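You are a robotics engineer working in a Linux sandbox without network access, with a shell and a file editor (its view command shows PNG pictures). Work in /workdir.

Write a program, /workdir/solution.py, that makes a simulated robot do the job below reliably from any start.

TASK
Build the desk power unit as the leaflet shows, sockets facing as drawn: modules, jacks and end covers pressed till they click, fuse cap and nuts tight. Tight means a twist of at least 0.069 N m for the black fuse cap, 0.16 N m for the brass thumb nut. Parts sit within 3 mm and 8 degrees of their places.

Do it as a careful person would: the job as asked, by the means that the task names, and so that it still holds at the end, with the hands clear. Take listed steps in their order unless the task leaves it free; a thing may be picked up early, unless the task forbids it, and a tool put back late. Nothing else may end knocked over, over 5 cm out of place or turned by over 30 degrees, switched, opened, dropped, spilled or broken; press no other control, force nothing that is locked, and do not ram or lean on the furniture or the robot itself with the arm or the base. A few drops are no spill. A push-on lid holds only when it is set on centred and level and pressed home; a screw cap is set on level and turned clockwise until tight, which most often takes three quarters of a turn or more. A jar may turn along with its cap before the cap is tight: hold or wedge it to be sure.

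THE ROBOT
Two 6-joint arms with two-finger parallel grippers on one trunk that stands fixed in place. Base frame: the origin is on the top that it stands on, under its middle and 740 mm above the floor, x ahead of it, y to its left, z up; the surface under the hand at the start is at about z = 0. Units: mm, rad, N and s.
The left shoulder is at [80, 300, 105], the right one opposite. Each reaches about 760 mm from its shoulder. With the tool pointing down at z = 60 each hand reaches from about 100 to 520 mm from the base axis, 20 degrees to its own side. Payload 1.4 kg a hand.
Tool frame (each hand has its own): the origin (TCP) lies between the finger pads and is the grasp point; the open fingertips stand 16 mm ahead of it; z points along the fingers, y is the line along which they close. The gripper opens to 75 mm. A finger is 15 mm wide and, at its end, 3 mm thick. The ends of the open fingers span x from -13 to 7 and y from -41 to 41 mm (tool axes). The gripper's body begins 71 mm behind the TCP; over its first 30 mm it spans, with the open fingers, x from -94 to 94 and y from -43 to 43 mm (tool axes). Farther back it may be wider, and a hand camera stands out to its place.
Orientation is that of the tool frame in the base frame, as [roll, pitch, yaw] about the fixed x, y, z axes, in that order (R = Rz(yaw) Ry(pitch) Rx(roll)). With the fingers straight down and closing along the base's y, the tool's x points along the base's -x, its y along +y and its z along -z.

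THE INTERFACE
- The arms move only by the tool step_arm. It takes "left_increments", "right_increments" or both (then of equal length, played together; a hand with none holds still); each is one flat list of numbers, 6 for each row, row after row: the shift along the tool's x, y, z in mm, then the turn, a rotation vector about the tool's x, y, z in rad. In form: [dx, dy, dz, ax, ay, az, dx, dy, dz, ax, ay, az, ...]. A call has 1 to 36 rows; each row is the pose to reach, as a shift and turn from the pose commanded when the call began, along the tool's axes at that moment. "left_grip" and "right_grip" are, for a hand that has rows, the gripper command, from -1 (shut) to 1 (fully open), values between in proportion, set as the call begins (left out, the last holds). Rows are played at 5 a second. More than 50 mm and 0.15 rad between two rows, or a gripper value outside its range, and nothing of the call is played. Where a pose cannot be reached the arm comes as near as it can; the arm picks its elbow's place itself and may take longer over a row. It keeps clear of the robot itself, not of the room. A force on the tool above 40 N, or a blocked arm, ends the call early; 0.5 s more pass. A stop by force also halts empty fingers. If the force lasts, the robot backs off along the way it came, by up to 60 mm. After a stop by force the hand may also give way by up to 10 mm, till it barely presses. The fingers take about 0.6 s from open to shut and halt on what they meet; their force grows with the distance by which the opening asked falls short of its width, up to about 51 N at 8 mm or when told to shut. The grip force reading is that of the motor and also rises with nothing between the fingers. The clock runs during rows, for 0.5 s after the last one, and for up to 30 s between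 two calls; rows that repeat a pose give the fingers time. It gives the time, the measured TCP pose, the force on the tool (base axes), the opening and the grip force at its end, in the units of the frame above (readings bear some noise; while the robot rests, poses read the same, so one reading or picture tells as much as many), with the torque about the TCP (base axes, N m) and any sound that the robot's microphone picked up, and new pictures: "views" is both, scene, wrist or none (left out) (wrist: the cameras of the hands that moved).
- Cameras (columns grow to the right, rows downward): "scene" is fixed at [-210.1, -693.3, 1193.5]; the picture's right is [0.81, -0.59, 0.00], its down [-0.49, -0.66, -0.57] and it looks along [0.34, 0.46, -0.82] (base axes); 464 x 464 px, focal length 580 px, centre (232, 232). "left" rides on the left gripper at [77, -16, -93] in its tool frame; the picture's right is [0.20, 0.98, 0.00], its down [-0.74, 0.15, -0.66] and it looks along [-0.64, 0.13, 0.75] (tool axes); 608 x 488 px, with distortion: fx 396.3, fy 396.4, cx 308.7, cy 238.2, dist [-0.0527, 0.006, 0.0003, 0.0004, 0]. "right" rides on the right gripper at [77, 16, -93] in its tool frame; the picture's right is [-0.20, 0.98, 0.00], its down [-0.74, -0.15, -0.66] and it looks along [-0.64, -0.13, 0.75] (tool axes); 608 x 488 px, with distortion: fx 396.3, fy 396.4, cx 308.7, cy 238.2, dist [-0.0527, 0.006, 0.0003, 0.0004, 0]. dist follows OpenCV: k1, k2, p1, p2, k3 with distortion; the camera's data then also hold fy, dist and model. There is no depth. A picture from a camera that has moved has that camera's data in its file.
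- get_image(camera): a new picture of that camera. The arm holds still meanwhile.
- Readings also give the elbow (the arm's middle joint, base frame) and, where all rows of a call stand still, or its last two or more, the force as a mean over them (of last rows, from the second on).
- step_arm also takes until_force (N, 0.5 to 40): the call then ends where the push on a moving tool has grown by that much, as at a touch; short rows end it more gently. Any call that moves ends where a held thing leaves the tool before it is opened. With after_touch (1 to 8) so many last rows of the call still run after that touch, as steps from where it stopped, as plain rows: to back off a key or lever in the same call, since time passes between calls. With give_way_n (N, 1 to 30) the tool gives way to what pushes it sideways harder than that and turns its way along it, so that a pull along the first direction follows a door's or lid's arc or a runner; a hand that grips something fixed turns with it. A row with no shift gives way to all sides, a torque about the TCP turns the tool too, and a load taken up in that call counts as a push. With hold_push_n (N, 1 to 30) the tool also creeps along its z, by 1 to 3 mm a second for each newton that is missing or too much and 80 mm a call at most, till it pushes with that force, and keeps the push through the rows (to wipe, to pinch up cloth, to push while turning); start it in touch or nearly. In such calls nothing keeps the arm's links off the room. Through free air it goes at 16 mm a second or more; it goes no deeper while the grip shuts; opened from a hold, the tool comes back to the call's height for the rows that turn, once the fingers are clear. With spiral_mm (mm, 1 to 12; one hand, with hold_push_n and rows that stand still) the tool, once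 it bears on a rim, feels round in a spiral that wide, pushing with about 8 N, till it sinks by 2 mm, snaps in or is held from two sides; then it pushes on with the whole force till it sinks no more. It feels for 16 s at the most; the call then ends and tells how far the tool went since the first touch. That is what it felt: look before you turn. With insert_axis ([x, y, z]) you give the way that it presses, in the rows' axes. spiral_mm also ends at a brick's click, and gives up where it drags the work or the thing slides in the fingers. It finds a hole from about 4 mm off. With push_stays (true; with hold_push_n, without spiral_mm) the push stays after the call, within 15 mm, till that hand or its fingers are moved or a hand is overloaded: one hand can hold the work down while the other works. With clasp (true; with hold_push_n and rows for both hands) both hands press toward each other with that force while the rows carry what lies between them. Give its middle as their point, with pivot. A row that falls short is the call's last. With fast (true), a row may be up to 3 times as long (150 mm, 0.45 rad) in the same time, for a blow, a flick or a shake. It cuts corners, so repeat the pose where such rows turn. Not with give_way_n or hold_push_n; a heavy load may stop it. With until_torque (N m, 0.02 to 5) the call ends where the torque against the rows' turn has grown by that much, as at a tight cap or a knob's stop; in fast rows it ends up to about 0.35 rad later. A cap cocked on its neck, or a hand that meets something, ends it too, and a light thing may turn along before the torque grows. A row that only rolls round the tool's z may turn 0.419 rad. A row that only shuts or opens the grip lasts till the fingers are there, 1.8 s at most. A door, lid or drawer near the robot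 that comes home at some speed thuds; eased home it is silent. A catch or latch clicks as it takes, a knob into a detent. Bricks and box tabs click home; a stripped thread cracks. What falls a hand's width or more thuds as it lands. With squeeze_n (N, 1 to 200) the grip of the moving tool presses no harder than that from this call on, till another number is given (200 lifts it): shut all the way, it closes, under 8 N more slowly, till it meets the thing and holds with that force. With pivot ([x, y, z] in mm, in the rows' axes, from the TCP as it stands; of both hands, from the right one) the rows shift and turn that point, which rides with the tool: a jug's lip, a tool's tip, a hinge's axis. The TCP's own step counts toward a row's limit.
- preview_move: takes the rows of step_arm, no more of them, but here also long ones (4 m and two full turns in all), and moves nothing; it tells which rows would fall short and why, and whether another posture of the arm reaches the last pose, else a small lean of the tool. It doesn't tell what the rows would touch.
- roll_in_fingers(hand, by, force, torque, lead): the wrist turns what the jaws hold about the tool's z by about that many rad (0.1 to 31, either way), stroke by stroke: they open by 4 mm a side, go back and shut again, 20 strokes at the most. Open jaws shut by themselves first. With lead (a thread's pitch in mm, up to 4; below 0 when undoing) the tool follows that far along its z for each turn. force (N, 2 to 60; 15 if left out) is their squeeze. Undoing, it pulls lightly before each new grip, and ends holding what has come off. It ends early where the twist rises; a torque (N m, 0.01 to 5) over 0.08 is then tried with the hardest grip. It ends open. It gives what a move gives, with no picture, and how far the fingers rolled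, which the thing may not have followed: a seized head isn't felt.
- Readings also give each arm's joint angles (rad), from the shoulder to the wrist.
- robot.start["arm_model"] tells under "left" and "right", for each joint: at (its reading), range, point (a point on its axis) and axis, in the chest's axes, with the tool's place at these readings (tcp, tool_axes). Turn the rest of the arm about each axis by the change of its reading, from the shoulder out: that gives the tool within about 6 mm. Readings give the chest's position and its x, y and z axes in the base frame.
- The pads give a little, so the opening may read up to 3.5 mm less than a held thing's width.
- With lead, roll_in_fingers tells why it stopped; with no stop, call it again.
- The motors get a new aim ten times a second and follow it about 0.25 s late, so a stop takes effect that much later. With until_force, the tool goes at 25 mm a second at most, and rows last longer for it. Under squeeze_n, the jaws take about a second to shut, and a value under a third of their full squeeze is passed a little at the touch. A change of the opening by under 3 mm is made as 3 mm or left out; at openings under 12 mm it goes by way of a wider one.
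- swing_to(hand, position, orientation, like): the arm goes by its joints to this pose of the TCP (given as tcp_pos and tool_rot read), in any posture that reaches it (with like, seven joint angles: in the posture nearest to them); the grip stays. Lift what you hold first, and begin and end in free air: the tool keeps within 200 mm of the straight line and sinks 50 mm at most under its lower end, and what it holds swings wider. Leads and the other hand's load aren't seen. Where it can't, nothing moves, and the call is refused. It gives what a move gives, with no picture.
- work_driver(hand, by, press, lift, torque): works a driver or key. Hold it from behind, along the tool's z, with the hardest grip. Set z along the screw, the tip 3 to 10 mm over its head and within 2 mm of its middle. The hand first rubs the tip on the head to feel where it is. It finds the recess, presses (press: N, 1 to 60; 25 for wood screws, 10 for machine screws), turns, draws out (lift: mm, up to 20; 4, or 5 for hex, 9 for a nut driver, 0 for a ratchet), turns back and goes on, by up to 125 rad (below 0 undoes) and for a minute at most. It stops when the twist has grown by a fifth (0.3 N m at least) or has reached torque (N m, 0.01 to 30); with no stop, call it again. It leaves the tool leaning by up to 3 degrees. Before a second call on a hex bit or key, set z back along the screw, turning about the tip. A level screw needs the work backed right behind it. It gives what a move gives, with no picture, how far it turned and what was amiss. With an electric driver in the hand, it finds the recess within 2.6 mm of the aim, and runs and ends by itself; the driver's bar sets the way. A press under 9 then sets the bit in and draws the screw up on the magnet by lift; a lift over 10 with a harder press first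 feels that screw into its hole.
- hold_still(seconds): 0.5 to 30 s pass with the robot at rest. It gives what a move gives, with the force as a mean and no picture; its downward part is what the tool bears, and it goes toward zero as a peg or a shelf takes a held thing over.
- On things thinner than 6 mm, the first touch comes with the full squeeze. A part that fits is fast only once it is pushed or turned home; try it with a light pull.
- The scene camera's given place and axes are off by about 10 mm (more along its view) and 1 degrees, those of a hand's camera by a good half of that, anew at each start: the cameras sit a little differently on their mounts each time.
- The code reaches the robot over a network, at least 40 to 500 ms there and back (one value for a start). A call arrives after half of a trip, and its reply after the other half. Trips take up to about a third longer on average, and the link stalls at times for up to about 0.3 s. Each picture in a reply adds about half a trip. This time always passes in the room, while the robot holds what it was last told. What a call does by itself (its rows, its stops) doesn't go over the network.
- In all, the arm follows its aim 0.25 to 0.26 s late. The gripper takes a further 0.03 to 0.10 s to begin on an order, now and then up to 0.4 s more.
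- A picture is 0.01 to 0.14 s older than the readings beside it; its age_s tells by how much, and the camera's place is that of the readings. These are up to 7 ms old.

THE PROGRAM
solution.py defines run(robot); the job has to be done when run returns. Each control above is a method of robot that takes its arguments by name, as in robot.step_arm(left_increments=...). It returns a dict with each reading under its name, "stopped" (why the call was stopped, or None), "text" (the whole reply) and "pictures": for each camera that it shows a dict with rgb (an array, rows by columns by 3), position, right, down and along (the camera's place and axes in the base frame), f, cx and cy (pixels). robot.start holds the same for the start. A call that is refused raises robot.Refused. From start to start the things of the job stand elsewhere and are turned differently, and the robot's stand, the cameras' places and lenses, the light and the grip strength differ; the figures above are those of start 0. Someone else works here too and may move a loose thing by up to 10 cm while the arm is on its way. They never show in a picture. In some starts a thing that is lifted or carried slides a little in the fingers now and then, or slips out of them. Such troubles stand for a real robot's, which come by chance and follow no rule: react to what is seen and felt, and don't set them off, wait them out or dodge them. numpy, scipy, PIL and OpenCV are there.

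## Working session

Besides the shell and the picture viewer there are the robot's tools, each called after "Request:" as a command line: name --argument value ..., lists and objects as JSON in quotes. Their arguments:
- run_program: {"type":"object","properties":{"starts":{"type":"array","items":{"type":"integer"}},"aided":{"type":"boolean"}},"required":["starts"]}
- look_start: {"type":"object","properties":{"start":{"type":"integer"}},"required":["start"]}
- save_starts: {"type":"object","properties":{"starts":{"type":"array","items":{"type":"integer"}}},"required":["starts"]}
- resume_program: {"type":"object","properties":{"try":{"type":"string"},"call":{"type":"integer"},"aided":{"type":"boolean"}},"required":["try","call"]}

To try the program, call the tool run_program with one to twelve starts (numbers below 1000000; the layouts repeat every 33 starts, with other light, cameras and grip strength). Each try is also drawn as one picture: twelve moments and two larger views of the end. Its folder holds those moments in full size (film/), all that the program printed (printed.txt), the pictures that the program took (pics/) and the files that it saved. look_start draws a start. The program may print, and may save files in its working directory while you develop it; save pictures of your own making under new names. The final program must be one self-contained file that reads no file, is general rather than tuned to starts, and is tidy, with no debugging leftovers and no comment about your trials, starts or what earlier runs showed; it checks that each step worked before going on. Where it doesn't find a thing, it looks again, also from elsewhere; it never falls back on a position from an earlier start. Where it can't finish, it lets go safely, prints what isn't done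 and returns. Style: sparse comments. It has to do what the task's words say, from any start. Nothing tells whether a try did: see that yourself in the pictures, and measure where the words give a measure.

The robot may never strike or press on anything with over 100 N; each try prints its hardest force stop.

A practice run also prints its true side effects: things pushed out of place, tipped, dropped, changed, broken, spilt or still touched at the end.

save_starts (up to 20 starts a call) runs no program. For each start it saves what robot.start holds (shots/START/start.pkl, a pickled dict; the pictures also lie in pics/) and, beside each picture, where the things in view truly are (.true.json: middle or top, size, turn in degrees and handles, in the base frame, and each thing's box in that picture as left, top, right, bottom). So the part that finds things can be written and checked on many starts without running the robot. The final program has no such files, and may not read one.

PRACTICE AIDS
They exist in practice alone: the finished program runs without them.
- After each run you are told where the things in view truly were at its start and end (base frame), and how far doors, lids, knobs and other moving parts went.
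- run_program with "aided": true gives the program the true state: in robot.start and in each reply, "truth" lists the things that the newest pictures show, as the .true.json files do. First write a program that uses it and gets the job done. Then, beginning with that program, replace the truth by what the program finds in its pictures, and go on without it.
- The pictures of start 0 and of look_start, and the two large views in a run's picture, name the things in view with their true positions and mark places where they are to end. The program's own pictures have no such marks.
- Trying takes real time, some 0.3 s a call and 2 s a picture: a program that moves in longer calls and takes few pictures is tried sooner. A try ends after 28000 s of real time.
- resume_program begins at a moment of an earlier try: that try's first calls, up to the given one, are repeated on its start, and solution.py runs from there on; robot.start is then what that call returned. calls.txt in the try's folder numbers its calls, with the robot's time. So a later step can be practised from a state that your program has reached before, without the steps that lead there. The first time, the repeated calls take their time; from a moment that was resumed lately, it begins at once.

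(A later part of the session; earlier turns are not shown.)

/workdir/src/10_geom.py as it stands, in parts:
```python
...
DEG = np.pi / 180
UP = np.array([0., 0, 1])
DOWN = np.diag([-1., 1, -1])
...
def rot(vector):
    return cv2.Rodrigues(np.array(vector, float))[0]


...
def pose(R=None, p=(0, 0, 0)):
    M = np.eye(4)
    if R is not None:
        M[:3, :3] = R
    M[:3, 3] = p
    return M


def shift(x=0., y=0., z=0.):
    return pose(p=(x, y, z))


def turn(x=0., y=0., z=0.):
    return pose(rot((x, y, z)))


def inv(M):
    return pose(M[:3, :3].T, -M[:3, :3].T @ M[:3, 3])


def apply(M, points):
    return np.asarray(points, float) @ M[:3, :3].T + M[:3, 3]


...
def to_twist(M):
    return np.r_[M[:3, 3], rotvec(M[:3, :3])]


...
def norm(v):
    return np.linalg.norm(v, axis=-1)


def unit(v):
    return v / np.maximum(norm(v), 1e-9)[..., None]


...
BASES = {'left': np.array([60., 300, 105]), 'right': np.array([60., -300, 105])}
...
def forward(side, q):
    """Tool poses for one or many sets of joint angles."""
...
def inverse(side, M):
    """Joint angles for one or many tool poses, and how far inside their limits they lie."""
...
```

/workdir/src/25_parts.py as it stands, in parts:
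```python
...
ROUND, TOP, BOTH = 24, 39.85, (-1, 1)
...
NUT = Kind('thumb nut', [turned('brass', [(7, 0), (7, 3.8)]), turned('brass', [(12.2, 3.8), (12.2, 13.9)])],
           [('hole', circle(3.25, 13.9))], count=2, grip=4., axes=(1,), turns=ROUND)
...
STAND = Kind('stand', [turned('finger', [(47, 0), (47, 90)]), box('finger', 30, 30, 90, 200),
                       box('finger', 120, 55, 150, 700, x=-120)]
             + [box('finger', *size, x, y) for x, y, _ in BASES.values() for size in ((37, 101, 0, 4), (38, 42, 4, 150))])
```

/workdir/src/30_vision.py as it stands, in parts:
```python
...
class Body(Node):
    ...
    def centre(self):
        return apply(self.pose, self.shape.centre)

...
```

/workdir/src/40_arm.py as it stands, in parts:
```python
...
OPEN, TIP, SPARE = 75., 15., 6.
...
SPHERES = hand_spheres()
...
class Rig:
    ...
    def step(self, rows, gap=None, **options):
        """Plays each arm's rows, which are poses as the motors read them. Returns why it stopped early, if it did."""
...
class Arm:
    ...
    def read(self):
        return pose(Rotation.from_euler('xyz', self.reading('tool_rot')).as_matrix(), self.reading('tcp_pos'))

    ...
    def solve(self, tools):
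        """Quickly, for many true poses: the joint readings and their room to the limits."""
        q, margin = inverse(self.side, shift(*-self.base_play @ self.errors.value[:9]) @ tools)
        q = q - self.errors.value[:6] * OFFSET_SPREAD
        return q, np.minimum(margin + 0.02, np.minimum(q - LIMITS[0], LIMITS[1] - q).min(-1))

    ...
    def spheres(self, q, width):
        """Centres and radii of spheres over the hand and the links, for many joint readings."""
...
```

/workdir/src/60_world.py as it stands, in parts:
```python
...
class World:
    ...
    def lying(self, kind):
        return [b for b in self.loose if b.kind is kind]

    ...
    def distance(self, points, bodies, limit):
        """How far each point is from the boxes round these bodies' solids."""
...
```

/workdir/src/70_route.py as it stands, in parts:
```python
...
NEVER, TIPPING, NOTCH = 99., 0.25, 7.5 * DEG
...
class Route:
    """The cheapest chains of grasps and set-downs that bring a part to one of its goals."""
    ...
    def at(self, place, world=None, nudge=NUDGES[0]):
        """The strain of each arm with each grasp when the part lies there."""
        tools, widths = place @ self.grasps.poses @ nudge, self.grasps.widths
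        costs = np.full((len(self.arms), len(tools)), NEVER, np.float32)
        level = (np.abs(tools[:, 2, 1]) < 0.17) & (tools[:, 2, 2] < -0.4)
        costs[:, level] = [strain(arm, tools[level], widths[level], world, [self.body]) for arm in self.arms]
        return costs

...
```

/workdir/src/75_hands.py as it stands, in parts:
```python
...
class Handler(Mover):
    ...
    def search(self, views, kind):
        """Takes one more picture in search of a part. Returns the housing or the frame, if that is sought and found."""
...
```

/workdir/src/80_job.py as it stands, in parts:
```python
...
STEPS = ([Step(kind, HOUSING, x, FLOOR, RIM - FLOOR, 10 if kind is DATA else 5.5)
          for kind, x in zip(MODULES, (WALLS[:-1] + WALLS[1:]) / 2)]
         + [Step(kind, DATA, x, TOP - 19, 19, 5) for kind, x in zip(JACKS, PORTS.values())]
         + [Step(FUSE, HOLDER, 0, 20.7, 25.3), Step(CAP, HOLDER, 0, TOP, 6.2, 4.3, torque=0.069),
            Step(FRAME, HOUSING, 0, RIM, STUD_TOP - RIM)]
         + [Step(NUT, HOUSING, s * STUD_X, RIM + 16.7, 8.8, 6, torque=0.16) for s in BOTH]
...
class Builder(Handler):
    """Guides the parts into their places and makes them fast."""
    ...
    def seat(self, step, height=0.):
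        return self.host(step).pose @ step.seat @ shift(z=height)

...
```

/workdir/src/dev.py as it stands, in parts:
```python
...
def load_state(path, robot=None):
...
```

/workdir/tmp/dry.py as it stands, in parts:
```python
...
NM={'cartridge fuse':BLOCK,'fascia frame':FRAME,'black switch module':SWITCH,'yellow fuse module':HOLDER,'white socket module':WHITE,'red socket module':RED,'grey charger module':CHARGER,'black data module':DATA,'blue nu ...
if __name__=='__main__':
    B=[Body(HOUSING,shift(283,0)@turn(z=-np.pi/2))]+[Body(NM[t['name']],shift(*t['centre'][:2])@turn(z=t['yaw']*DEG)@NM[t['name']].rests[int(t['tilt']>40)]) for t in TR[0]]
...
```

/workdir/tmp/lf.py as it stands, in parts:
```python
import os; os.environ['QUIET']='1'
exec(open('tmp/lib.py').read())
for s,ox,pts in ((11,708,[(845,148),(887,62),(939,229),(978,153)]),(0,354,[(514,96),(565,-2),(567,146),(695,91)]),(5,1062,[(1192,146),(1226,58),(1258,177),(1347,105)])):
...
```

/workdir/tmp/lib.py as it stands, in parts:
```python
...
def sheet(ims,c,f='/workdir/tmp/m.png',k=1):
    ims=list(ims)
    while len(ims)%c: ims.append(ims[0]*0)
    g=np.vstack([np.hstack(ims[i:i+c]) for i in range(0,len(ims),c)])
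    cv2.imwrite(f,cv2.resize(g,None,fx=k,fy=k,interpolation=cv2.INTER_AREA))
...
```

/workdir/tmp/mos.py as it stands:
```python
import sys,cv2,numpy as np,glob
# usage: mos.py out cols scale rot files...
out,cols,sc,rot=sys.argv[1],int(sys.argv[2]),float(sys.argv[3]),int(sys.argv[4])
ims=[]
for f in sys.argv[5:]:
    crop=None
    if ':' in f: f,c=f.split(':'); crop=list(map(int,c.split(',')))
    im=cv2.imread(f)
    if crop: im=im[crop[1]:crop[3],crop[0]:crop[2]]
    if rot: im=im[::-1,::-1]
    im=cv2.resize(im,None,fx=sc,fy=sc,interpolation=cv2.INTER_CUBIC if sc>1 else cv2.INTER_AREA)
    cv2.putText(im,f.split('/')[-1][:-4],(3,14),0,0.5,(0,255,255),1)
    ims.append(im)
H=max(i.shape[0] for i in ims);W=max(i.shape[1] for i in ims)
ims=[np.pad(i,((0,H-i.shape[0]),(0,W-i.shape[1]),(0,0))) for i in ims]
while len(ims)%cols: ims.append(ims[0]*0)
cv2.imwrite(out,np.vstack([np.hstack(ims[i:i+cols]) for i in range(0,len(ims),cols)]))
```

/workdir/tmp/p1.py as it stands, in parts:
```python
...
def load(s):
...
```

```bash
cd /workdir && cat > tmp/pv.py <<'EOF'
import os; os.environ['QUIET']='1'
exec(open('tmp/lib.py').read())
O=pickle.load(open('runs/019_start0/prev.pkl','rb'))
import collections
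print(collections.Counter(re.sub(r'[\d.]+ (mm|rad)','#',o[4]).replace('left','').replace('right','')[:110] for o in O).most_common(8))
S=STAND.shape.solids
rows=[]
for side,T,q,d,t in O:
    ok='every row' in t; bad="row 4: the arm would meet" in t
    if not(ok or bad): continue
    p=apply(T,SPHERES[:,:3]+np.outer(SPHERES[:,4],(0,19,0)))
    D=[]
    for s in S:
        be=np.maximum(s.min(0)-p,p-s.max(0)); D.append(norm(np.maximum(be,0))+np.minimum(be.max(1),0)-SPHERES[:,3])
    D=np.array(D); i,j=np.unravel_index(D.argmin(),D.shape)
    part='finger' if SPHERES[j,4] else 'cam' if SPHERES[j,0]>20 else 'wrist' if SPHERES[j,3]>40 else 'body'
    rows.append((['foot','post','mast','plate','base','plate','base'][i],part,D.min(),bad,float(re.search('short by ([\d.]+)',t)[1]) if bad else 0,p[j]))
for k in sorted({r[:2] for r in rows}):
    R=[r for r in rows if r[:2]==k]
    print(k,len(R),'ok min',sorted(round(r[2]) for r in R if not r[3])[:8],'bad',[(round(r[2]),int(r[4]),r[5].round().astype(int).tolist()) for r in sorted(R,key=lambda r:-r[2]) if r[3]][:7])
EOF
python3 tmp/pv.py 2>&1 | grep -v Warn; python3 tmp/mos.py /workdir/tmp/m.png 3 2 0 runs/018_start11/v{408,447,454,478,483,486}.jpg:190,130,450,370; ls runs/018_start11/v4[0-8]* | xargs -n1 basename | tr '\n' ' '
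```

```text
  rows.append((['foot','post','mast','plate','base','plate','base'][i],part,D.min(),bad,float(re.search('short by ([\d.]+)',t)[1]) if bad else 0,p[j]))
[('every row is in reach', 437), (" hand would fall short: row 4 (row 4: the arm would meet the robot's body; short by # and #; no clear posture ", 99), (' hand would fall short: row 3 (row 3: joint 4 at its end (1 is at the shoulder); short by # and #; another pos', 35), (' hand would fall short: row 2, 3 (row 2: joint 4 at its end (1 is at the shoulder); short by # and #; another ', 24), (' hand would fall short: row 3, 4 (row 3: joint 6 at its end (1 is at the shoulder); short by # and #; another ', 23), (' hand would fall short: row 2, 3, 4 (row 2: joint 4 at its end (1 is at the shoulder); short by # and #; anoth', 21), (' hand would fall short: row 3, 4 (row 3: joint 4 at its end (1 is at the shoulder); short by # and #; another ', 13), (' hand would fall short: row 3, 4 (row 3: joint 4 at its end (1 is at the shoulder); short by # and #; no clear', 8)]
('base', 'body') 129 ok min [-6, -6, -5, -4, -3, -1, -1, -1] bad [(21, 26, [2, 375, 132]), (18, 37, [38, 223, 88]), (16, 19, [71, -225, 144]), (16, 79, [14, 235, 112]), (15, 34, [76, 374, 70]), (13, 34, [24, -228, 93]), (9, 51, [54, 368, 107])]
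('base', 'cam') 160 ok min [-7, -7, -6, -6, -4, -4, -4, -3] bad [(20, 17, [59, -365, 184]), (20, 27, [42, -358, 187]), (17, 9, [67, -239, 183]), (13, 11, [132, -279, 56]), (12, 81, [44, 375, 57]), (12, 4, [131, 307, 130]), (11, 46, [41, -337, 182])]
('base', 'finger') 19 ok min [1, 10, 15, 20, 20, 29, 32, 33] bad [(12, 9, [111, -343, 149]), (9, 5, [107, -346, 85]), (9, 46, [107, -265, 49]), (6, 12, [106, -298, 149]), (0, 37, [73, -256, 145]), (-1, 40, [78, 259, 50]), (-3, 13, [95, 339, 47])]
('base', 'wrist') 1 ok min [] bad [(11, 29, [130, 214, 159])]
('foot', 'body') 36 ok min [-4, -1, 3, 3, 4, 4, 6, 6] bad [(10, 61, [-48, -64, 112])]
('foot', 'cam') 10 ok min [-3, -1, 9, 13, 14, 24, 24, 27] bad [(-4, 70, [-29, -65, 90])]
('foot', 'finger') 31 ok min [-3, -1, 2, 3, 5, 9, 9, 10] bad [(7, 40, [19, 56, 90])]
('mast', 'body') 11 ok min [-5, 2, 8, 16, 16, 24, 25, 25] bad []
('mast', 'cam') 17 ok min [-6, -5, -5, -5, 5, 5, 7, 9] bad [(8, 6, [-30, -80, 135])]
('mast', 'finger') 4 ok min [10, 19, 22, 28] bad []
('plate', 'body') 9 ok min [-4, 10, 12, 14, 32, 33, 44, 45] bad []
('plate', 'finger') 73 ok min [-1, 4, 9, 10, 10, 11, 13, 14] bad [(37, 26, [32, 400, 41]), (33, 35, [15, 169, 16]), (18, 5, [64, -183, 12]), (16, 52, [28, -411, 17]), (13, 61, [30, -408, 15]), (11, 71, [41, 197, 15]), (11, 11, [89, -202, 15])]
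('post', 'body') 24 ok min [-3, -2, -1, 2, 6, 7, 11, 14] bad []
('post', 'cam') 15 ok min [-5, -4, -3, 1, 3, 6, 7, 9] bad []
('post', 'finger') 2 ok min [-6, 27] bad []
('post', 'wrist') 1 ok min [30] bad []
v403.jpg v404.jpg v408.jpg v409.jpg v410.jpg v415.jpg v416.jpg v419.jpg v420.jpg v423.jpg v424.jpg v429.jpg v430.jpg v432.jpg v433.jpg v436.jpg v439.jpg v440.jpg v441.jpg v444.jpg v445.jpg v447.jpg v448.jpg v450.jpg v451.jpg v455.jpg v456.jpg v461.jpg v462.jpg v465.jpg v466.jpg v469.jpg v470.jpg v473.jpg v476.jpg v477.jpg v478.jpg v483.jpg v486.jpg v487.jpg [ WARN:0@0.013] global loadsave.cpp:275 findDecoder imread_('runs/018_start11/v454.jpg'): can't open/read file: check file path/integrity
Traceback (most recent call last):
  File "/workdir/tmp/mos.py", line 9, in <module>
    if crop: im=im[crop[1]:crop[3],crop[0]:crop[2]]
                ~~^^^^^^^^^^^^^^^^^^^^^^^^^^^^^^^^^
TypeError: 'NoneType' object is not subscriptable
```

```bash
cd /workdir && cat > tmp/pv2.py <<'EOF'
import os; os.environ['QUIET']='1'
exec(open('tmp/lib.py').read())
from scipy.optimize import minimize
O=[o for o in pickle.load(open('runs/019_start0/prev.pkl','rb')) if 'every row' in o[4] or "row 4: the arm would meet" in o[4]]
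for name,sel,cen in (('base',lambda o:norm((o[1][:3,3]-BASES[o[0]])[:2])<norm(o[1][:2,3]),lambda o:BASES[o[0]]*(1,1,0)),('post',lambda o:norm((o[1][:3,3]-BASES[o[0]])[:2])>215,lambda o:np.zeros(3))):
    R=[o for o in O if sel(o)]; bad=np.array(['every' not in o[4] for o in R])
    P=np.array([apply(turn(z=-o[2][0]*(name=='base'))@shift(*-cen(o))@o[1],SPHERES[:,:3]+np.outer(SPHERES[:,4],(0,19,0))) for o in R])
    grp=np.where(SPHERES[:,4]!=0,0,np.where(SPHERES[:,0]>20,1,np.where(SPHERES[:,3]>40,2,3)))
    def D(x):
        c=np.stack([np.full(P.shape[:2],x[0]),0*P[...,0],np.clip(P[...,2],x[6],x[1])],-1)
        return (norm(P-c)-SPHERES[:,3]-x[2:6][grp]).min(1)
    def L(x): return np.logaddexp(0,np.where(bad,1,-1)*D(x)/3).clip(0,6).sum()
    best=min((minimize(L,np.array([a,b,r,r,r,r,0.]),method='Powell') for a in (0,20) for b in (105,150) for r in (40,60)),key=lambda r:r.fun)
    d=D(best.x); print(name,len(R),bad.sum(),best.x.round(),round(best.fun),'\n ok',np.sort(d[~bad])[:16].round(),'\n bad',np.sort(d[bad])[::-1][:20].round())
    for i in np.argsort(-d*bad)[:5]: print('   ',R[i][0],R[i][1][:3,3].round(),R[i][2].round(1),R[i][4][75:110])
EOF
python3 tmp/pv2.py; python3 tmp/mos.py /workdir/tmp/m.png 3 1.8 0 runs/018_start11/v{408,447,455,478,483,486}.jpg:190,130,450,370
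```

```text
base 377 93 [  7. 106.  62.  52.  60.  46.   4.] 198 
 ok [-24. -12. -12. -10.  -9.  -9.  -8.  -6.  -6.  -6.  -5.  -5.  -4.  -4.  -4.  -3.] 
 bad [39. 32. 27. 26. 25. 24. 22. 17. 15. 14. 14. 13. 12. 12. 12. 11. 10.  9.  9.  8.]
    right [  47. -433.   30.] [-1.9  0.3  2.2  1.3  0.2 -0.2] ody; short by 52.0 mm and 0.0 rad; 
    right [  70. -155.   30.] [ 2.2 -0.   2.5  1.1 -0.4  0.8] ody; short by 5.0 mm and 0.0 rad; n
    left [ 27. 422.  20.] [ 1.2  0.2  2.3  1.1  0.3 -0.4] dy; short by 77.0 mm and 0.0 rad; n
    left [ 71. 162.  20.] [-1.  -0.1  2.5  1.  -0.2  0.8] dy; short by 12.0 mm and 0.0 rad; n
    right [  66. -417.   60.] [-1.3 -0.1  2.3  1.3 -0.1  0.3] ody; short by 17.0 mm and 0.0 rad; 
post 120 9 [ -95.   37. -220.   91.   40.   75.    0.] 31 
 ok [ 4.  6. 13. 17. 18. 25. 29. 43. 44. 46. 51. 55. 56. 56. 56. 61.] 
 bad [103.  64.  40.  38.  31.  -5.  -6.  -7. -32.]
    right [ 22. 177.  30.] [ 1.4  0.7  1.3  1.   0.4 -1.7] ody; short by 71.0 mm and 0.0 rad; 
    left [54. 84. 30.] [-1.6 -0.8  2.8  0.3  0.1  0.1] dy; short by 40.0 mm and 0.0 rad; n
    right [ -1. 145.  30.] [ 1.8  1.   0.9  1.4 -0.1  1. ] ody; short by 35.0 mm and 0.0 rad; 
    right [ 13. 211.  30.] [ 1.8  1.   0.8  1.3 -0.7 -1.5] ; short by 80.0 mm and 0.0 rad; no 
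    left [  25. -125.   20.] [-1.5  0.8  1.2  1.3 -0.1  1.1] dy; short by 6.0 mm and 0.0 rad; no
```

View /workdir/tmp/m.png

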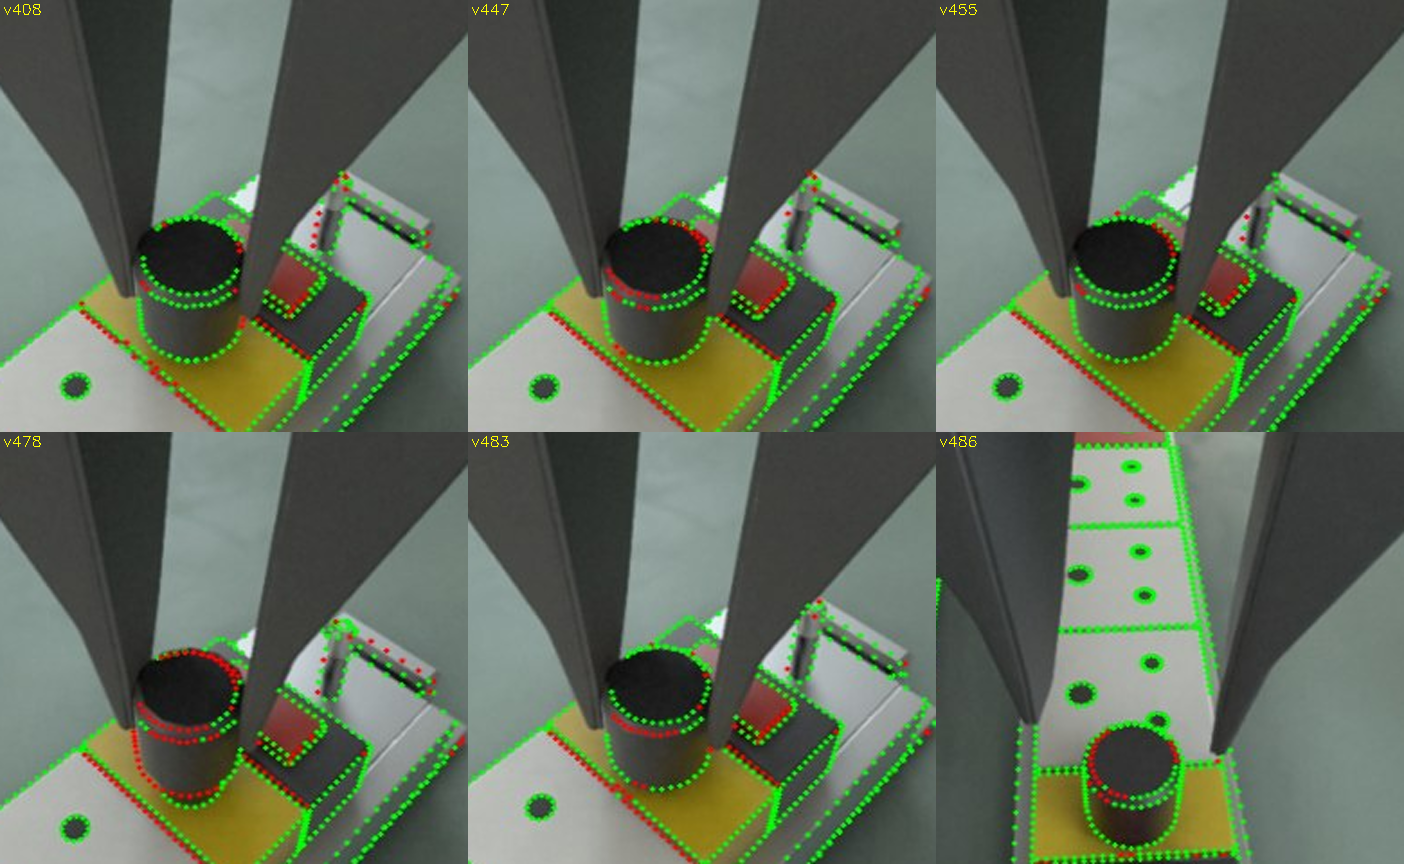

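```bash
cd /workdir && cat > tmp/pv2.py <<'EOF'
import os; os.environ['QUIET']='1'
exec(open('tmp/lib.py').read())
from scipy.optimize import minimize
O=[]
for s,T,q,d,t in pickle.load(open('runs/019_start0/prev.pkl','rb')):
    if 'every row' in t: O.append((s,T,q,False))
    elif "row 4 (row 4: the arm would meet" in t:
        k=float(re.search(r'short by ([\d.]+)',t)[1])
        if k<74: T=shift(*unit(np.array([60.,0,50]))*k)@T; O.append((s,T,inverse(s,T)[0],True))
S=STAND.shape.solids
rows=[]
for side,T,q,bad in O:
    p=apply(T,SPHERES[:,:3]+np.outer(SPHERES[:,4],(0,19,0)))
    D=[]
    for s in S:
        be=np.maximum(s.min(0)-p,p-s.max(0)); D.append(norm(np.maximum(be,0))+np.minimum(be.max(1),0)-SPHERES[:,3])
    D=np.array(D); D[[3,5]]+=30; i,j=np.unravel_index(D.argmin(),D.shape)
    part='finger' if SPHERES[j,4] else 'cam' if SPHERES[j,0]>20 else 'wrist' if SPHERES[j,3]>40 else 'body'
    c=BASES[side]*(1,1,0) if i>2 else np.zeros(3)
    rows.append((['foot','post','mast','plate','base','plate','base'][i],part,D.min(),bad,p[j]-c,SPHERES[j,:3],q[0]))
for k in sorted({r[:2] for r in rows}):
    R=[r for r in rows if r[:2]==k]
    print(k,len(R),'ok min',sorted(round(r[2]) for r in R if not r[3])[:8],'boundary',sorted(round(r[2]) for r in R if r[3]))
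R=[o for o in O if norm((o[1][:3,3]-BASES[o[0]])[:2])<norm(o[1][:2,3])]; bad=np.array([o[3] for o in R])
for w in 19,37.5:
  P=np.array([apply(turn(z=-o[2][0])@shift(*-BASES[o[0]]*(1,1,0))@o[1],SPHERES[:,:3]+np.outer(SPHERES[:,4],(0,w,0))) for o in R])
  grp=np.where(SPHERES[:,4]!=0,0,np.where(SPHERES[:,0]>20,1,np.where(SPHERES[:,3]>40,2,3)))
  def D(x):
    c=np.stack([np.full(P.shape[:2],x[0]),0*P[...,0],np.clip(P[...,2],0,x[1])],-1)
    return (norm(P-c)-SPHERES[:,3]-x[2:6][grp]).min(1)
  def L(x): d=D(x); return np.abs(d[bad]).sum()+np.maximum(-d[~bad],0).sum()
  best=min((minimize(L,np.array([a,b,r,r,r,r]),method='Powell') for a in (0,20) for b in (105,150) for r in (40,60)),key=lambda r:r.fun)
  d=D(best.x); print(best.x.round(),round(best.fun),'\n ok',np.sort(d[~bad])[:16].round(),'\n boundary',np.sort(d[bad]).round().astype(int))
EOF
python3 tmp/pv2.py
```

```text
('base', 'body') 162 ok min [-6, -6, -5, -4, -3, -1, -1, -1] boundary [-2, -2, 0, 1, 2, 3, 4, 4, 4, 5, 5, 6, 6, 7, 8, 8, 9, 9, 11, 12, 13, 15, 15, 15, 16, 17, 18, 19, 19, 20, 20, 36, 36]
('base', 'cam') 175 ok min [-7, -7, -6, -6, -4, -4, -4, -3] boundary [-19, -4, -3, -2, -1, 1, 2, 3, 3, 3, 4, 7, 8, 8, 8, 9, 9, 10, 10, 10, 12, 12, 12, 13, 13, 14, 15, 15, 16, 17, 20, 20, 22, 22, 22, 23, 30, 32, 38, 43, 47]
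('base', 'finger') 34 ok min [1, 10, 15, 20, 20, 29, 32, 33] boundary [-5, 2, 7, 7, 8, 8, 9, 11, 11, 12, 16, 16, 20, 21, 23, 24, 25, 30, 30, 34, 41, 63]
('foot', 'body') 41 ok min [-4, -1, 3, 3, 4, 4, 6, 6] boundary [28]
('foot', 'cam') 9 ok min [-3, -1, 9, 13, 14, 24, 24, 27] boundary []
('foot', 'finger') 31 ok min [-3, -1, 2, 3, 5, 9, 9, 10] boundary [14]
('mast', 'body') 13 ok min [-5, 2, 8, 16, 16, 24, 25, 25] boundary [-8, 32]
('mast', 'cam') 17 ok min [-6, -5, -5, -5, 5, 5, 7, 9] boundary [7]
('mast', 'finger') 4 ok min [10, 19, 22, 28] boundary []
('plate', 'body') 1 ok min [44] boundary []
('plate', 'finger') 9 ok min [29, 40, 43, 47, 50, 59, 66, 68] boundary []
('post', 'body') 24 ok min [-3, -2, -1, 2, 6, 7, 11, 14] boundary []
('post', 'cam') 15 ok min [-5, -4, -3, 1, 3, 6, 7, 9] boundary []
('post', 'finger') 2 ok min [-6, 27] boundary []
('post', 'wrist') 1 ok min [30] boundary []
[ 22. 131.  48.  32.  40.  29.] 1117 
 ok [-16. -13. -13. -10.  -9.  -8.  -8.  -7.  -7.  -7.  -7.  -6.  -6.  -5.  -5.  -5.] 
 boundary [-24 -12 -11 -11 -10  -9  -9  -9  -9  -8  -8  -7  -6  -5  -5  -4  -3  -3  -3  -2  -2  -1  -1  -1  -1   0   0   0   0   1   1   2   2   2   3   3   3   3   3   4   4   5   5   5   5   6   6   7   7
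   7   8   8   8   8   8   9   9   9   9   9  10  10  10  11  12  12  12  13  13  13  13  14  14  14  15  15  15  17  17  17  18  19  22  24  25  29  30  33  34  34  36  38]
[  15.  132.   38.   38. -401.   36.] 1237 
 ok [-17. -14. -13. -12. -12. -11.  -9.  -8.  -8.  -8.  -8.  -7.  -7.  -6.  -6.  -5.] 
 boundary [-31 -11 -10 -10 -10  -9  -7  -7  -7  -7  -7  -7  -6  -6  -5  -4  -4  -4  -4  -4  -3  -3  -3  -3  -1  -1  -1  -1   0   0   0   1   1   1   1   1   2   2   2   2   2   3   4   4   4   5   6   6   7
   7   7   7   7   7   8   8  10  10  10  11  11  12  12  12  13  13  13  15  16  16  16  17  19  19  20  21  22  22  23  23  23  24  25  25  29  31  31  32  35  39  41  48]
```

```bash
cd /workdir && sed -n '/STEP 17/,$p' runs/018_start11/trace.txt | grep " take " | cut -c1-100; cat > tmp/q4.py <<'EOF'
import os; os.environ['QUIET']='1'
exec(open('tmp/lib.py').read())
m=load_state('runs/018_start11/ck_611.pkl');w=m.world;b=w.lying(NUT)[0];s=STEPS[17]
r=Route(w,m.rig.arms,b,m.seat(s,s.inside)@NUT.twins[::2],s.lean)
c0=r.at(b.pose);c=r.at(b.pose,w)
for a,arm in enumerate(m.rig.arms):
    rows=[]
    for g in np.flatnonzero(c0[a]<NEVER):
        T=b.pose@r.grasps.poses[g];q,mg=arm.solve(T[None]);p,rad=arm.spheres(q,25)
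        d=(w.distance(p[0],[w.stand],200)-rad)[rad<45].min()
        rows.append((round(d),round(float(c0[a,g]),1),round(float(c[a,g]),1),round(np.arcsin(T[2,0])/DEG),q[0].round(1)))
    print(arm.side,len(rows)); [print(*x) for x in sorted(rows,key=lambda x:-x[0])[:12]]
print([(x.kind.name,x.centre.round()) for x in w.loose])
EOF
python3 tmp/q4.py
```

```text
 take thumb nut at [ 139. -296.    7.] up 1.0 right tilt 30 w 25 cost 2.5 via [[300.0, -280.0]]
 take thumb nut at [ 139. -296.    7.] up 1.0 right tilt 32 w 25 cost 3.2 via [[300.0, -280.0]]
 take thumb nut at [ 139. -296.    7.] up 1.0 right tilt 35 w 25 cost 3.9 via [[300.0, -360.0]]
 take thumb nut at [ 139. -296.    7.] up 1.0 right tilt 32 w 25 cost 3.7 via [[300.0, -280.0]]
 take thumb nut at [ 139. -296.    7.] up 1.0 right tilt 32 w 25 cost 4.0 via [[300.0, -280.0]]
 take thumb nut at [ 139. -296.    7.] up 1.0 right tilt 32 w 25 cost 5.0 via [[300.0, -280.0]]
 take thumb nut at [ 139. -296.    7.] up 1.0 right tilt 35 w 25 cost 5.4 via [[300.0, -360.0]]
 take thumb nut at [ 139. -296.    7.] up 1.0 right tilt 32 w 25 cost 5.4 via [[300.0, -280.0]]
 take thumb nut at [ 139. -296.    7.] up 1.0 right tilt 32 w 25 cost 6.5 via [[300.0, -280.0]]
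left 6
-21 0.2 99.2 -45 [-1.3  0.9  1.1  0.5 -0.5 -0.5]
-26 0.2 99.2 -45 [-1.4  0.8  1.3  0.3 -0.1 -0. ]
-26 0.2 99.2 -38 [-1.4  0.9  1.   0.6 -0.1 -0. ]
-28 0.2 99.2 -38 [-1.3  1.1  0.8  0.8 -0.4 -0.5]
-39 0.2 99.2 -45 [-1.5  0.9  1.2  0.4  0.4  0.4]
-40 0.2 99.2 -38 [-1.5  1.   0.9  0.7  0.3  0.4]
right 83
3 0.5 1.1 30 [ 0.1  0.1  2.4  1.2 -0.   0. ]
-2 0.5 99.5 30 [-0.2  0.1  2.4  1.2  0.1 -0.2]
-4 0.5 99.5 30 [ 0.4  0.1  2.4  1.2 -0.1  0.2]
-5 0.5 99.5 30 [-0.6 -0.   2.5  1.1  0.2 -0.3]
-5 0.5 99.5 30 [ 0.7  0.   2.5  1.1 -0.2  0.4]
-10 0.5 99.5 30 [ 1.1 -0.1  2.6  1.1 -0.3  0.5]
-11 0.5 99.5 30 [-0.9 -0.1  2.6  1.1  0.2 -0.5]
-13 0.0 99.0 7 [-0.4 -0.5  2.6  1.1  0.1 -0.5]
-13 0.1 99.1 22 [ 0.7 -0.2  2.5  1.1 -0.2  0.4]
-14 0.0 99.0 7 [ 0.6 -0.5  2.6  1.1 -0.1  0.6]
-15 0.0 99.0 0 [-0.3 -0.6  2.7  1.1 -0.  -0.7]
-16 0.1 99.1 22 [-0.5 -0.2  2.5  1.1  0.1 -0.4]
[('wooden block', array([ 424., -176.,    8.])), ('thumb nut', array([ 139., -296.,    7.])), ('end cover', array([489., 539.,   9.])), ('end cover', array([397., 485.,  19.]))]
```

```bash
cd /workdir && cat > tmp/near.py <<'EOF'
import pickle,numpy as np
T=pickle.load(open('tmp/truth.pkl','rb'))
k=list(T)[0]; print(type(T),len(T),type(T[k]),str(T[k])[:300])
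EOF
python3 tmp/near.py
```

```text
<class 'dict'> 33 <class 'list'> [{'name': 'cartridge fuse', 'centre': [472.0, -238.0, 21.0], 'size': [6.0, 6.0, 32.0], 'yaw': -91.0, 'tilt': 0, 'foot_top_z': [5.0, 37.0]}, {'name': 'fascia frame', 'centre': [376.0, 0.0, 9.0], 'size': [426.0, 58.0, 17.0], 'yaw': -91.0, 'tilt': 0, 'foot_top_z': [0.0, 17.0], 'box': [-10, -20, 157, 76
```

```bash
cd /workdir; cat > tmp/near.py <<'EOF'
import pickle,numpy as np
T=pickle.load(open('tmp/truth.pkl','rb'))
print('seen per layout',[len(v) for v in T.values()])
R=[]
for k,v in T.items():
    for t in v:
        x,y,z=t['centre']; r=np.hypot(x-60,abs(y)-300); R.append((round(r),round(np.hypot(x,y)),k,t['name'],x,y,z,t['yaw']))
for r in sorted(R):
    if r[0]<135 or r[1]<135 or r[0]>545: print(*r)
print([t for t in T[0] if 'leaf' in t['name']])
EOF
python3 tmp/near.py
```

```text
seen per layout [16, 16, 16, 16, 16, 16, 16, 16, 16, 16, 16, 16, 16, 16, 16, 16, 16, 16, 16, 16, 16, 16, 16, 16, 16, 16, 16, 16, 16, 16, 16, 16, 16]
87 382 18 purple data jack 120.0 -363.0 7.0 -144.0
89 358 20 yellow fuse module 145.0 327.0 11.0 -103.0
95 327 2 yellow fuse module 154.0 289.0 23.0 -70.0
97 374 9 purple data jack 147.0 -344.0 7.0 136.0
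103 377 8 black switch module 153.0 345.0 22.0 -60.0
105 334 12 purple data jack 165.0 -290.0 7.0 -9.0
106 317 28 orange data jack 162.0 -272.0 7.0 -150.0
106 330 30 blue number module 165.0 -286.0 11.0 23.0
107 347 10 black data module 167.0 -304.0 20.0 141.0
112 360 4 black switch module 171.0 317.0 11.0 -13.0
114 353 31 yellow fuse module 174.0 307.0 23.0 -110.0
115 357 21 yellow fuse module 174.0 312.0 23.0 -84.0
118 309 4 orange data jack 170.0 -258.0 7.0 -2.0
119 265 7 white socket module 148.0 220.0 20.0 -94.0
124 404 15 yellow fuse module 162.0 370.0 23.0 -60.0
125 405 1 yellow fuse module 163.0 371.0 23.0 -71.0
129 349 17 black switch module 189.0 293.0 11.0 -160.0
133 286 25 blue data jack 172.0 -228.0 7.0 -49.0
133 302 14 black data module 180.0 -243.0 20.0 110.0
133 407 13 blue data jack 174.0 -368.0 7.0 -17.0
190 131 24 blue number module 71.0 -110.0 11.0 -98.0
202 124 9 orange data jack -31.0 -120.0 7.0 -162.0
206 129 1 black data module 86.0 -96.0 20.0 75.0
209 115 11 blue data jack 70.0 91.0 7.0 -47.0
226 98 30 orange data jack 65.0 -74.0 7.0 -133.0
238 94 9 green data jack 70.0 -62.0 7.0 -157.0
239 129 24 black switch module 111.0 66.0 11.0 93.0
266 132 26 black data module 125.0 -42.0 20.0 79.0
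275 101 6 blue number module 97.0 -27.0 11.0 -166.0
279 100 16 orange data jack 97.0 23.0 7.0 -132.0
279 110 25 purple data jack 107.0 -25.0 7.0 -12.0
282 120 4 green data jack 118.0 -24.0 7.0 -127.0
285 128 32 blue data jack 126.0 -23.0 7.0 -154.0
293 129 18 black switch module 128.0 -15.0 11.0 117.0
548 677 27 red socket module 608.0 297.0 20.0 -146.0
555 709 28 purple data jack 612.0 -357.0 7.0 -105.0
555 736 18 blue number module 601.0 -425.0 11.0 92.0
560 774 10 grey charger module 576.0 517.0 11.0 111.0
564 686 0 blue number module 624.0 -284.0 11.0 178.0
564 725 2 black data module 618.0 -379.0 20.0 155.0
580 821 18 brass thumb nut 551.0 -609.0 7.0 -26.0
584 674 21 blue data jack 638.0 -216.0 7.0 -18.0
608 789 14 blue data jack 650.0 -448.0 7.0 53.0
[]
```

```bash
cd /workdir && cat > src/x9.py <<'EOF'


def run(robot):
    b = Builder(robot); rng = np.random.default_rng(2); out = []
    arm = b.rig.arms[1]
    for gap, N in (34, 1300), (60, 300):
      b.rig.step({arm: [arm.read] * 4}, gap)
      n = 0
      while n < N:
        a = rng.uniform(-1.2, 1.2); u = np.array([np.cos(a), np.sin(a), 0]); z = rng.choice([20, 20, 35, 45, 65, 90, 120])
        T = shift(*BASES[arm.side] * (1, 1, 0) + UP * z) @ turn(z=a + rng.uniform(-2.4, 2.4)) @ pose(DOWN) @ turn(y=rng.uniform(-.75, .6))
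        rs = np.arange(190, 50, -4.5); Ts = np.array([shift(*u * r) @ T for r in rs])
        q, m = inverse(arm.side, Ts)
        k = np.argmin(np.r_[m > 0.03, False])
        if k < 12: continue
        n += 1
        way = forward(arm.side, np.linspace(arm.joints, q[0], 5))[1:-1]
        try: r = robot.preview_move(**{arm.side + '_increments': np.concatenate([to_twist(inv(arm.command) @ M) for M in [*way, *Ts[:k]]]).tolist()})['text']
        except robot.Refused as e: r = 'REFUSED ' + str(e)
        out.append((gap, Ts[:k], u, r))
    pickle.dump(out, open('prev.pkl', 'wb'))
    for o in out[:6]: print(len(o[1]), o[3][:300])
EOF
./mk x9
```

```text
(no output)
```

Request:
resume_program --try "016_start0" --call 1

```text
start 0: the program ran to its end; ended at 226 s after 1602 calls; force stops 0; side effects: none; picture: runs/020_start0/film.png
truly, at the start (base frame, mm): cartridge fuse middle [472.0, -238.0, 21.0], turned -91.0 degrees; fascia frame middle [376.0, 0.0, 9.0], turned -91.0 degrees; black switch module middle [479.0, 264.0, 11.0], turned -90.0 degrees; white socket module middle [253.0, 318.0, 20.0], turned -103.0 degrees; white socket module middle [358.0, 303.0, 20.0], turned -104.0 degrees; white socket module middle [345.0, 383.0, 20.0], turned -95.0 degrees; red socket module middle [474.0, 52.0, 20.0], turned -62.0 degrees; grey charger module middle [289.0, 504.0, 11.0], turned 1.0 degrees; black data module middle [315.0, -392.0, 20.0], turned -72.0 degrees; blue number module middle [624.0, -284.0, 11.0], turned 178.0 degrees; blue data jack middle [291.0, -300.0, 7.0], turned -26.0 degrees; green data jack middle [236.0, -412.0, 7.0], turned 172.0 degrees; orange data jack middle [419.0, -474.0, 7.0], turned 120.0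 degrees; purple data jack middle [387.0, -279.0, 7.0], turned 28.0 degrees; black fuse cap middle [476.0, -430.0, 10.0], turned -59.0 degrees; brass thumb nut middle [546.0, -319.0, 7.0], turned -98.0 degrees
truly, at the end (base frame, mm): cartridge fuse middle [472.0, -238.0, 21.0], turned -91.0 degrees; fascia frame middle [376.0, 0.0, 9.0], turned -91.0 degrees; black switch module middle [479.0, 264.0, 11.0], turned -90.0 degrees; white socket module middle [253.0, 318.0, 20.0], turned -103.0 degrees; white socket module middle [358.0, 303.0, 20.0], turned -104.0 degrees; white socket module middle [345.0, 383.0, 20.0], turned -95.0 degrees; red socket module middle [474.0, 52.0, 20.0], turned -62.0 degrees; grey charger module middle [289.0, 504.0, 11.0], turned 1.0 degrees; black data module middle [315.0, -392.0, 20.0], turned -72.0 degrees; blue number module middle [624.0, -284.0, 11.0], turned 178.0 degrees; blue data jack middle [291.0, -300.0, 7.0], turned -26.0 degrees; green data jack middle [236.0, -412.0, 7.0], turned 172.0 degrees; orange data jack middle [419.0, -474.0, 7.0], turned 120.0 degrees; purple data jack middle [387.0, -279.0, 7.0], turned 28.0 degrees; black fuse cap middle [476.0, -430.0, 10.0], turned -59.0 degrees; brass thumb nut middle [546.0, -319.0, 7.0], turned -98.0 degrees
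13 every row is in reach
30 right hand would fall short: row 21, 22, 23, 24, 25, 26, 27, 28, 29, 30, 31, 32, 33 (row 21: the arm would meet the robot's body; short by 7.0 mm and 0.0 rad; no clear posture reaches the last pose from here)
32 right hand would fall short: row 21, 22, 23, 24, 25, 26, 27, 28, 29, 30, 31, 32, 33, 34, 35 (row 21: the arm would meet the robot's body; short by 7.0 mm and 0.0 rad; no clear posture reaches the last pose from here)
32 right hand would fall short: row 23, 24, 25, 26, 27, 28, 29, 30, 31, 32, 33, 34, 35 (row 23: the arm would meet the robot's body; short by 8.0 mm and 0.0 rad; no clear posture reaches the last pose from here)
32 right hand would fall short: row 16, 17, 18, 19, 20, 21, 22, 23, 24, 25, 26, 27, 28, 29, 30, 31, 32, 33, 34, 35 (row 16: the arm would meet the robot's body; short by 7.0 mm and 0.0 rad; no clear posture reaches the last pose from here)
29 right hand would fall short: row 23, 24, 25, 26, 27, 28, 29, 30, 31, 32 (row 23: the arm would meet the robot's body; short by 5.0 mm and 0.0 rad; no clear posture reaches the last pose from here)
```

```bash
cd /workdir && cat > tmp/pv3.py <<'EOF'
import os; os.environ['QUIET']='1'
exec(open('tmp/lib.py').read())
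B=[];F=[]
for gap,Ts,u,t in pickle.load(open('runs/020_start0/prev.pkl','rb')):
    m=re.search(r"\(row (\d+): the arm would meet the robot's body; short by ([\d.]+)",t)
    if 'every row' in t: F.append((gap,Ts[-1],u))
    elif m and int(m[1])>5: B.append((gap,shift(*u*float(m[2]))@Ts[int(m[1])-4],u))
def par(T,u):
    a=np.arctan2(u[1],u[0]); y=rot((0,0,-a))@T[:3,1]
    return np.arctan2(-y[0],y[1])/DEG,np.arcsin(T[2,0])/DEG,T[2,3],norm((T[:3,3]-BASES['right'])[:2])
if __name__=='__main__':
    print(len(B),len(F))
    ims=[]
    for z in 20,45,90,120:
        im=np.full((430,760,3),255,np.uint8);cv2.putText(im,f'z{z}',(2,15),0,.6,(0,0,0));cv2.line(im,(380,0),(380,430),(200,200,200));cv2.line(im,(0,240),(760,240),(200,200,200))
        for L,c in (B,(0,0,200)),(F,(0,150,0)):
            for g,T,u in L:
                p=par(T,u)
                if g==34 and abs(p[2]-z)<1: cv2.putText(im,f'{p[3]:.0f}',(int(370+p[0]*2.9),int(244-p[1]*5)),0,.36,c,1,cv2.LINE_AA)
        ims.append(im)
    sheet(ims,2)
EOF
python3 tmp/pv3.py
```

```text
1365 143
```

View /workdir/tmp/m.png

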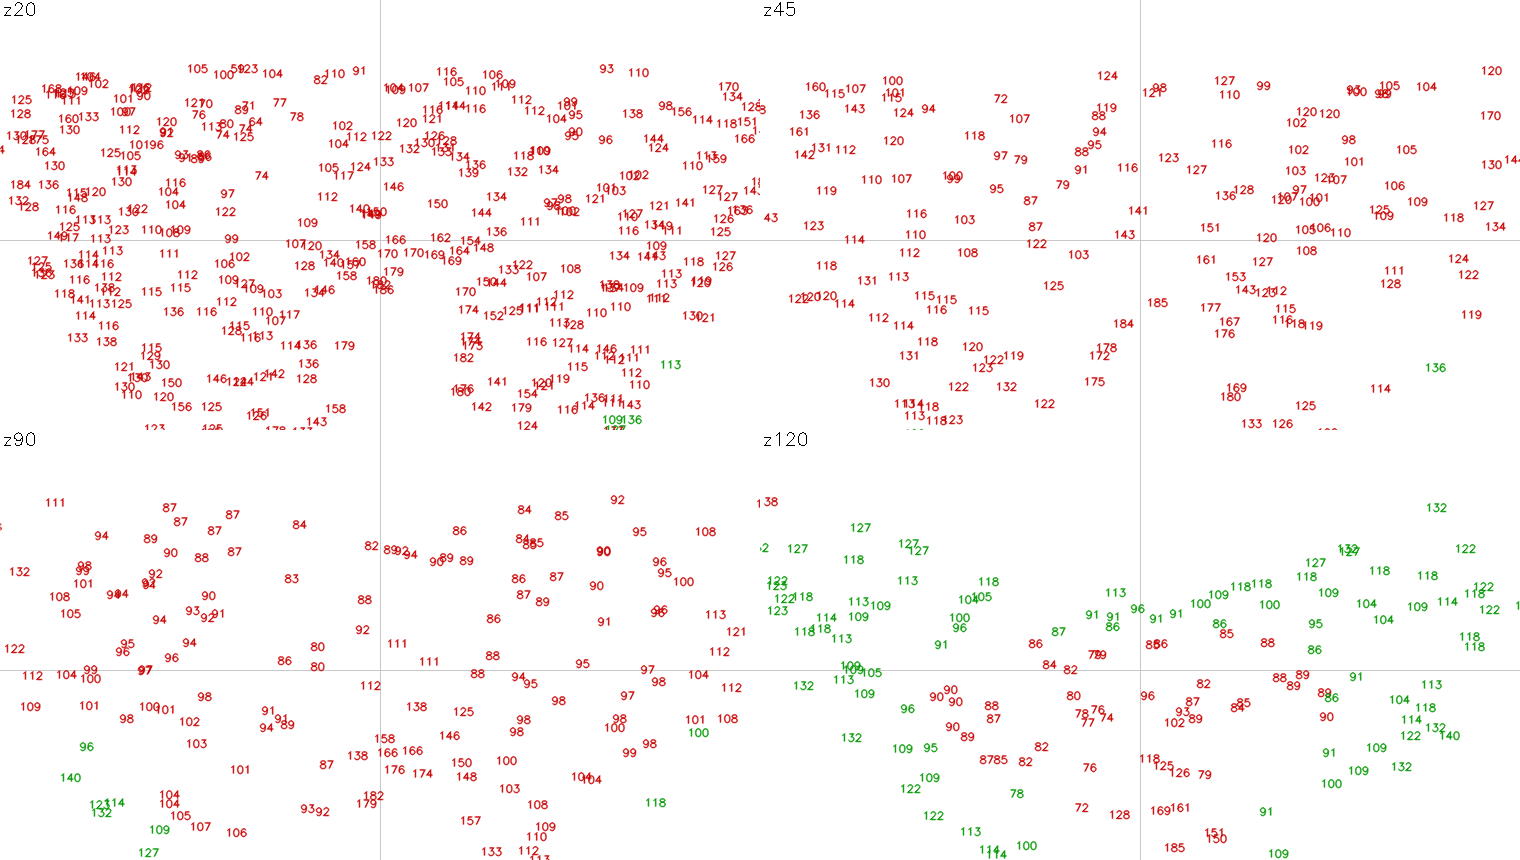

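```bash
cd /workdir && cat > tmp/pv4.py <<'EOF'
__name__='x'
exec(open('tmp/pv3.py').read())
from scipy.optimize import least_squares
G=np.array([b[0] for b in B]);T=np.array([b[1] for b in B]);Q=inverse('right',T)[0]
T0=shift(*-BASES['right']*(1,1,0))@T;TY=np.array([turn(z=-q[0]) for q in Q])@T0
FI=[]
for s,z in itertools.product(BOTH,(TIP,4,-13,-24,-36,-49,-62)):
    back,thick=np.interp(z,(-49,TIP),(-94,-11)),np.interp(z,(-46,-13,16),(21,6.5,3))
    FI+=[(x,s*thick,z,s,x<0) for x in (back,7)]
FI=np.array(FI)
def sd(p,c,h): d=np.abs(p-c)-h; return norm(np.maximum(d,0))+np.minimum(d.max(-1),0)
x0=dict(m=10,pl=4,bx=36,by=36,bz=60,br=5,sx=15,sz=105,shx=35,shy=35,shz=35,sr=20,fb=0,ff=0,
 c1x=85,c1y=5,c1z=-103,c1r=21,c2x=85,c2y=30,c2z=-103,c2r=21,c3x=95,c3y=16,c3z=-115,c3r=15,
 b1x=0,b1y=45,b1z=-84,b1r=12,b2x=-80,b2y=45,b2z=-84,b2r=12,b3x=-88,b3y=50,b3z=-56,b3r=6,wr=35)
def D(x):
    p=dict(zip(x0,x));S=[(p[k+'x'],s*p[k+'y'],p[k+'z'],p[k+'r']) for k in('c1','c2','c3','b1','b2','b3') for s in (BOTH if k[0]=='b' else [1])]+[(-44,0,z,p['wr']) for z in(-110,-130,-165)]
    S=np.array(S);P=np.concatenate([FI[:,:3]+np.outer(FI[:,3],(0,1,0))*G[:,None,None]/2,np.broadcast_to(S[:,:3],(len(G),len(S),3))],1)
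    r=np.r_[np.where(FI[:,4],p['fb'],p['ff'])*(TIP-FI[:,2])/64,S[:,3]]
    A,Y=(P@M[:,:3,:3].transpose(0,2,1)+M[:,None,:3,3] for M in(T0,TY))
    return np.array([sd(A,0,(37,101,p['pl'])),sd(A,0,np.array((p['bx'],p['by'],p['bz']))-p['br'])-p['br'],sd(Y,(p['sx'],0,p['sz']),np.array((p['shx'],p['shy'],p['shz']))-p['sr'])-p['sr']])-r-p['m']
v=np.array(list(x0.values()),float);x=v.copy()
for soft in 3,1,.2:
    x=least_squares(lambda x:np.r_[-soft*np.logaddexp.reduce(-D(x).min(0)/soft,1),(x-v)*.05],x,loss='soft_l1',f_scale=2,max_nfev=25).x
d=D(x);e=d.min((0,2));print({k:round(a) for k,a in zip(x0,x)});print(np.percentile(e,[0,1,5,25,50,75,95,99,100]).round(1))
w=d.min(2).argmin(0);j=d.min(0).argmin(1)
import collections;print(sorted(collections.Counter(zip(w.tolist(),np.where(j<len(FI),-1,j-len(FI)).tolist())).items()))
EOF
time python3 tmp/pv4.py
```

```text
{'m': 2, 'pl': 52, 'bx': 33, 'by': 38, 'bz': 58, 'br': 5, 'sx': 30, 'sz': 101, 'shx': 37, 'shy': 52, 'shz': 55, 'sr': 56, 'fb': 5, 'ff': 3, 'c1x': 81, 'c1y': 21, 'c1z': -72, 'c1r': 7, 'c2x': 63, 'c2y': 14, 'c2z': -25, 'c2r': -14, 'c3x': 86, 'c3y': 17, 'c3z': -107, 'c3r': 15, 'b1x': -3, 'b1y': 34, 'b1z': -72, 'b1r': 10, 'b2x': -32, 'b2y': 0, 'b2z': -63, 'b2r': 44, 'b3x': -64, 'b3y': 41, 'b3z': -63, 'b3r': 5, 'wr': 38}
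[-17.5  -9.   -4.5  -1.6  -0.    1.6   5.3   9.8  13.8]
[((0, -1), 252), ((0, 0), 15), ((0, 1), 10), ((0, 2), 10), ((0, 5), 25), ((0, 6), 19), ((0, 7), 3), ((0, 8), 2), ((2, -1), 418), ((2, 0), 178), ((2, 1), 42), ((2, 2), 98), ((2, 3), 84), ((2, 4), 48), ((2, 5), 56), ((2, 6), 51), ((2, 7), 19), ((2, 8), 24), ((2, 9), 9), ((2, 10), 2)]
real	0m31.649s
user	0m27.385s
sys	0m4.168s
```

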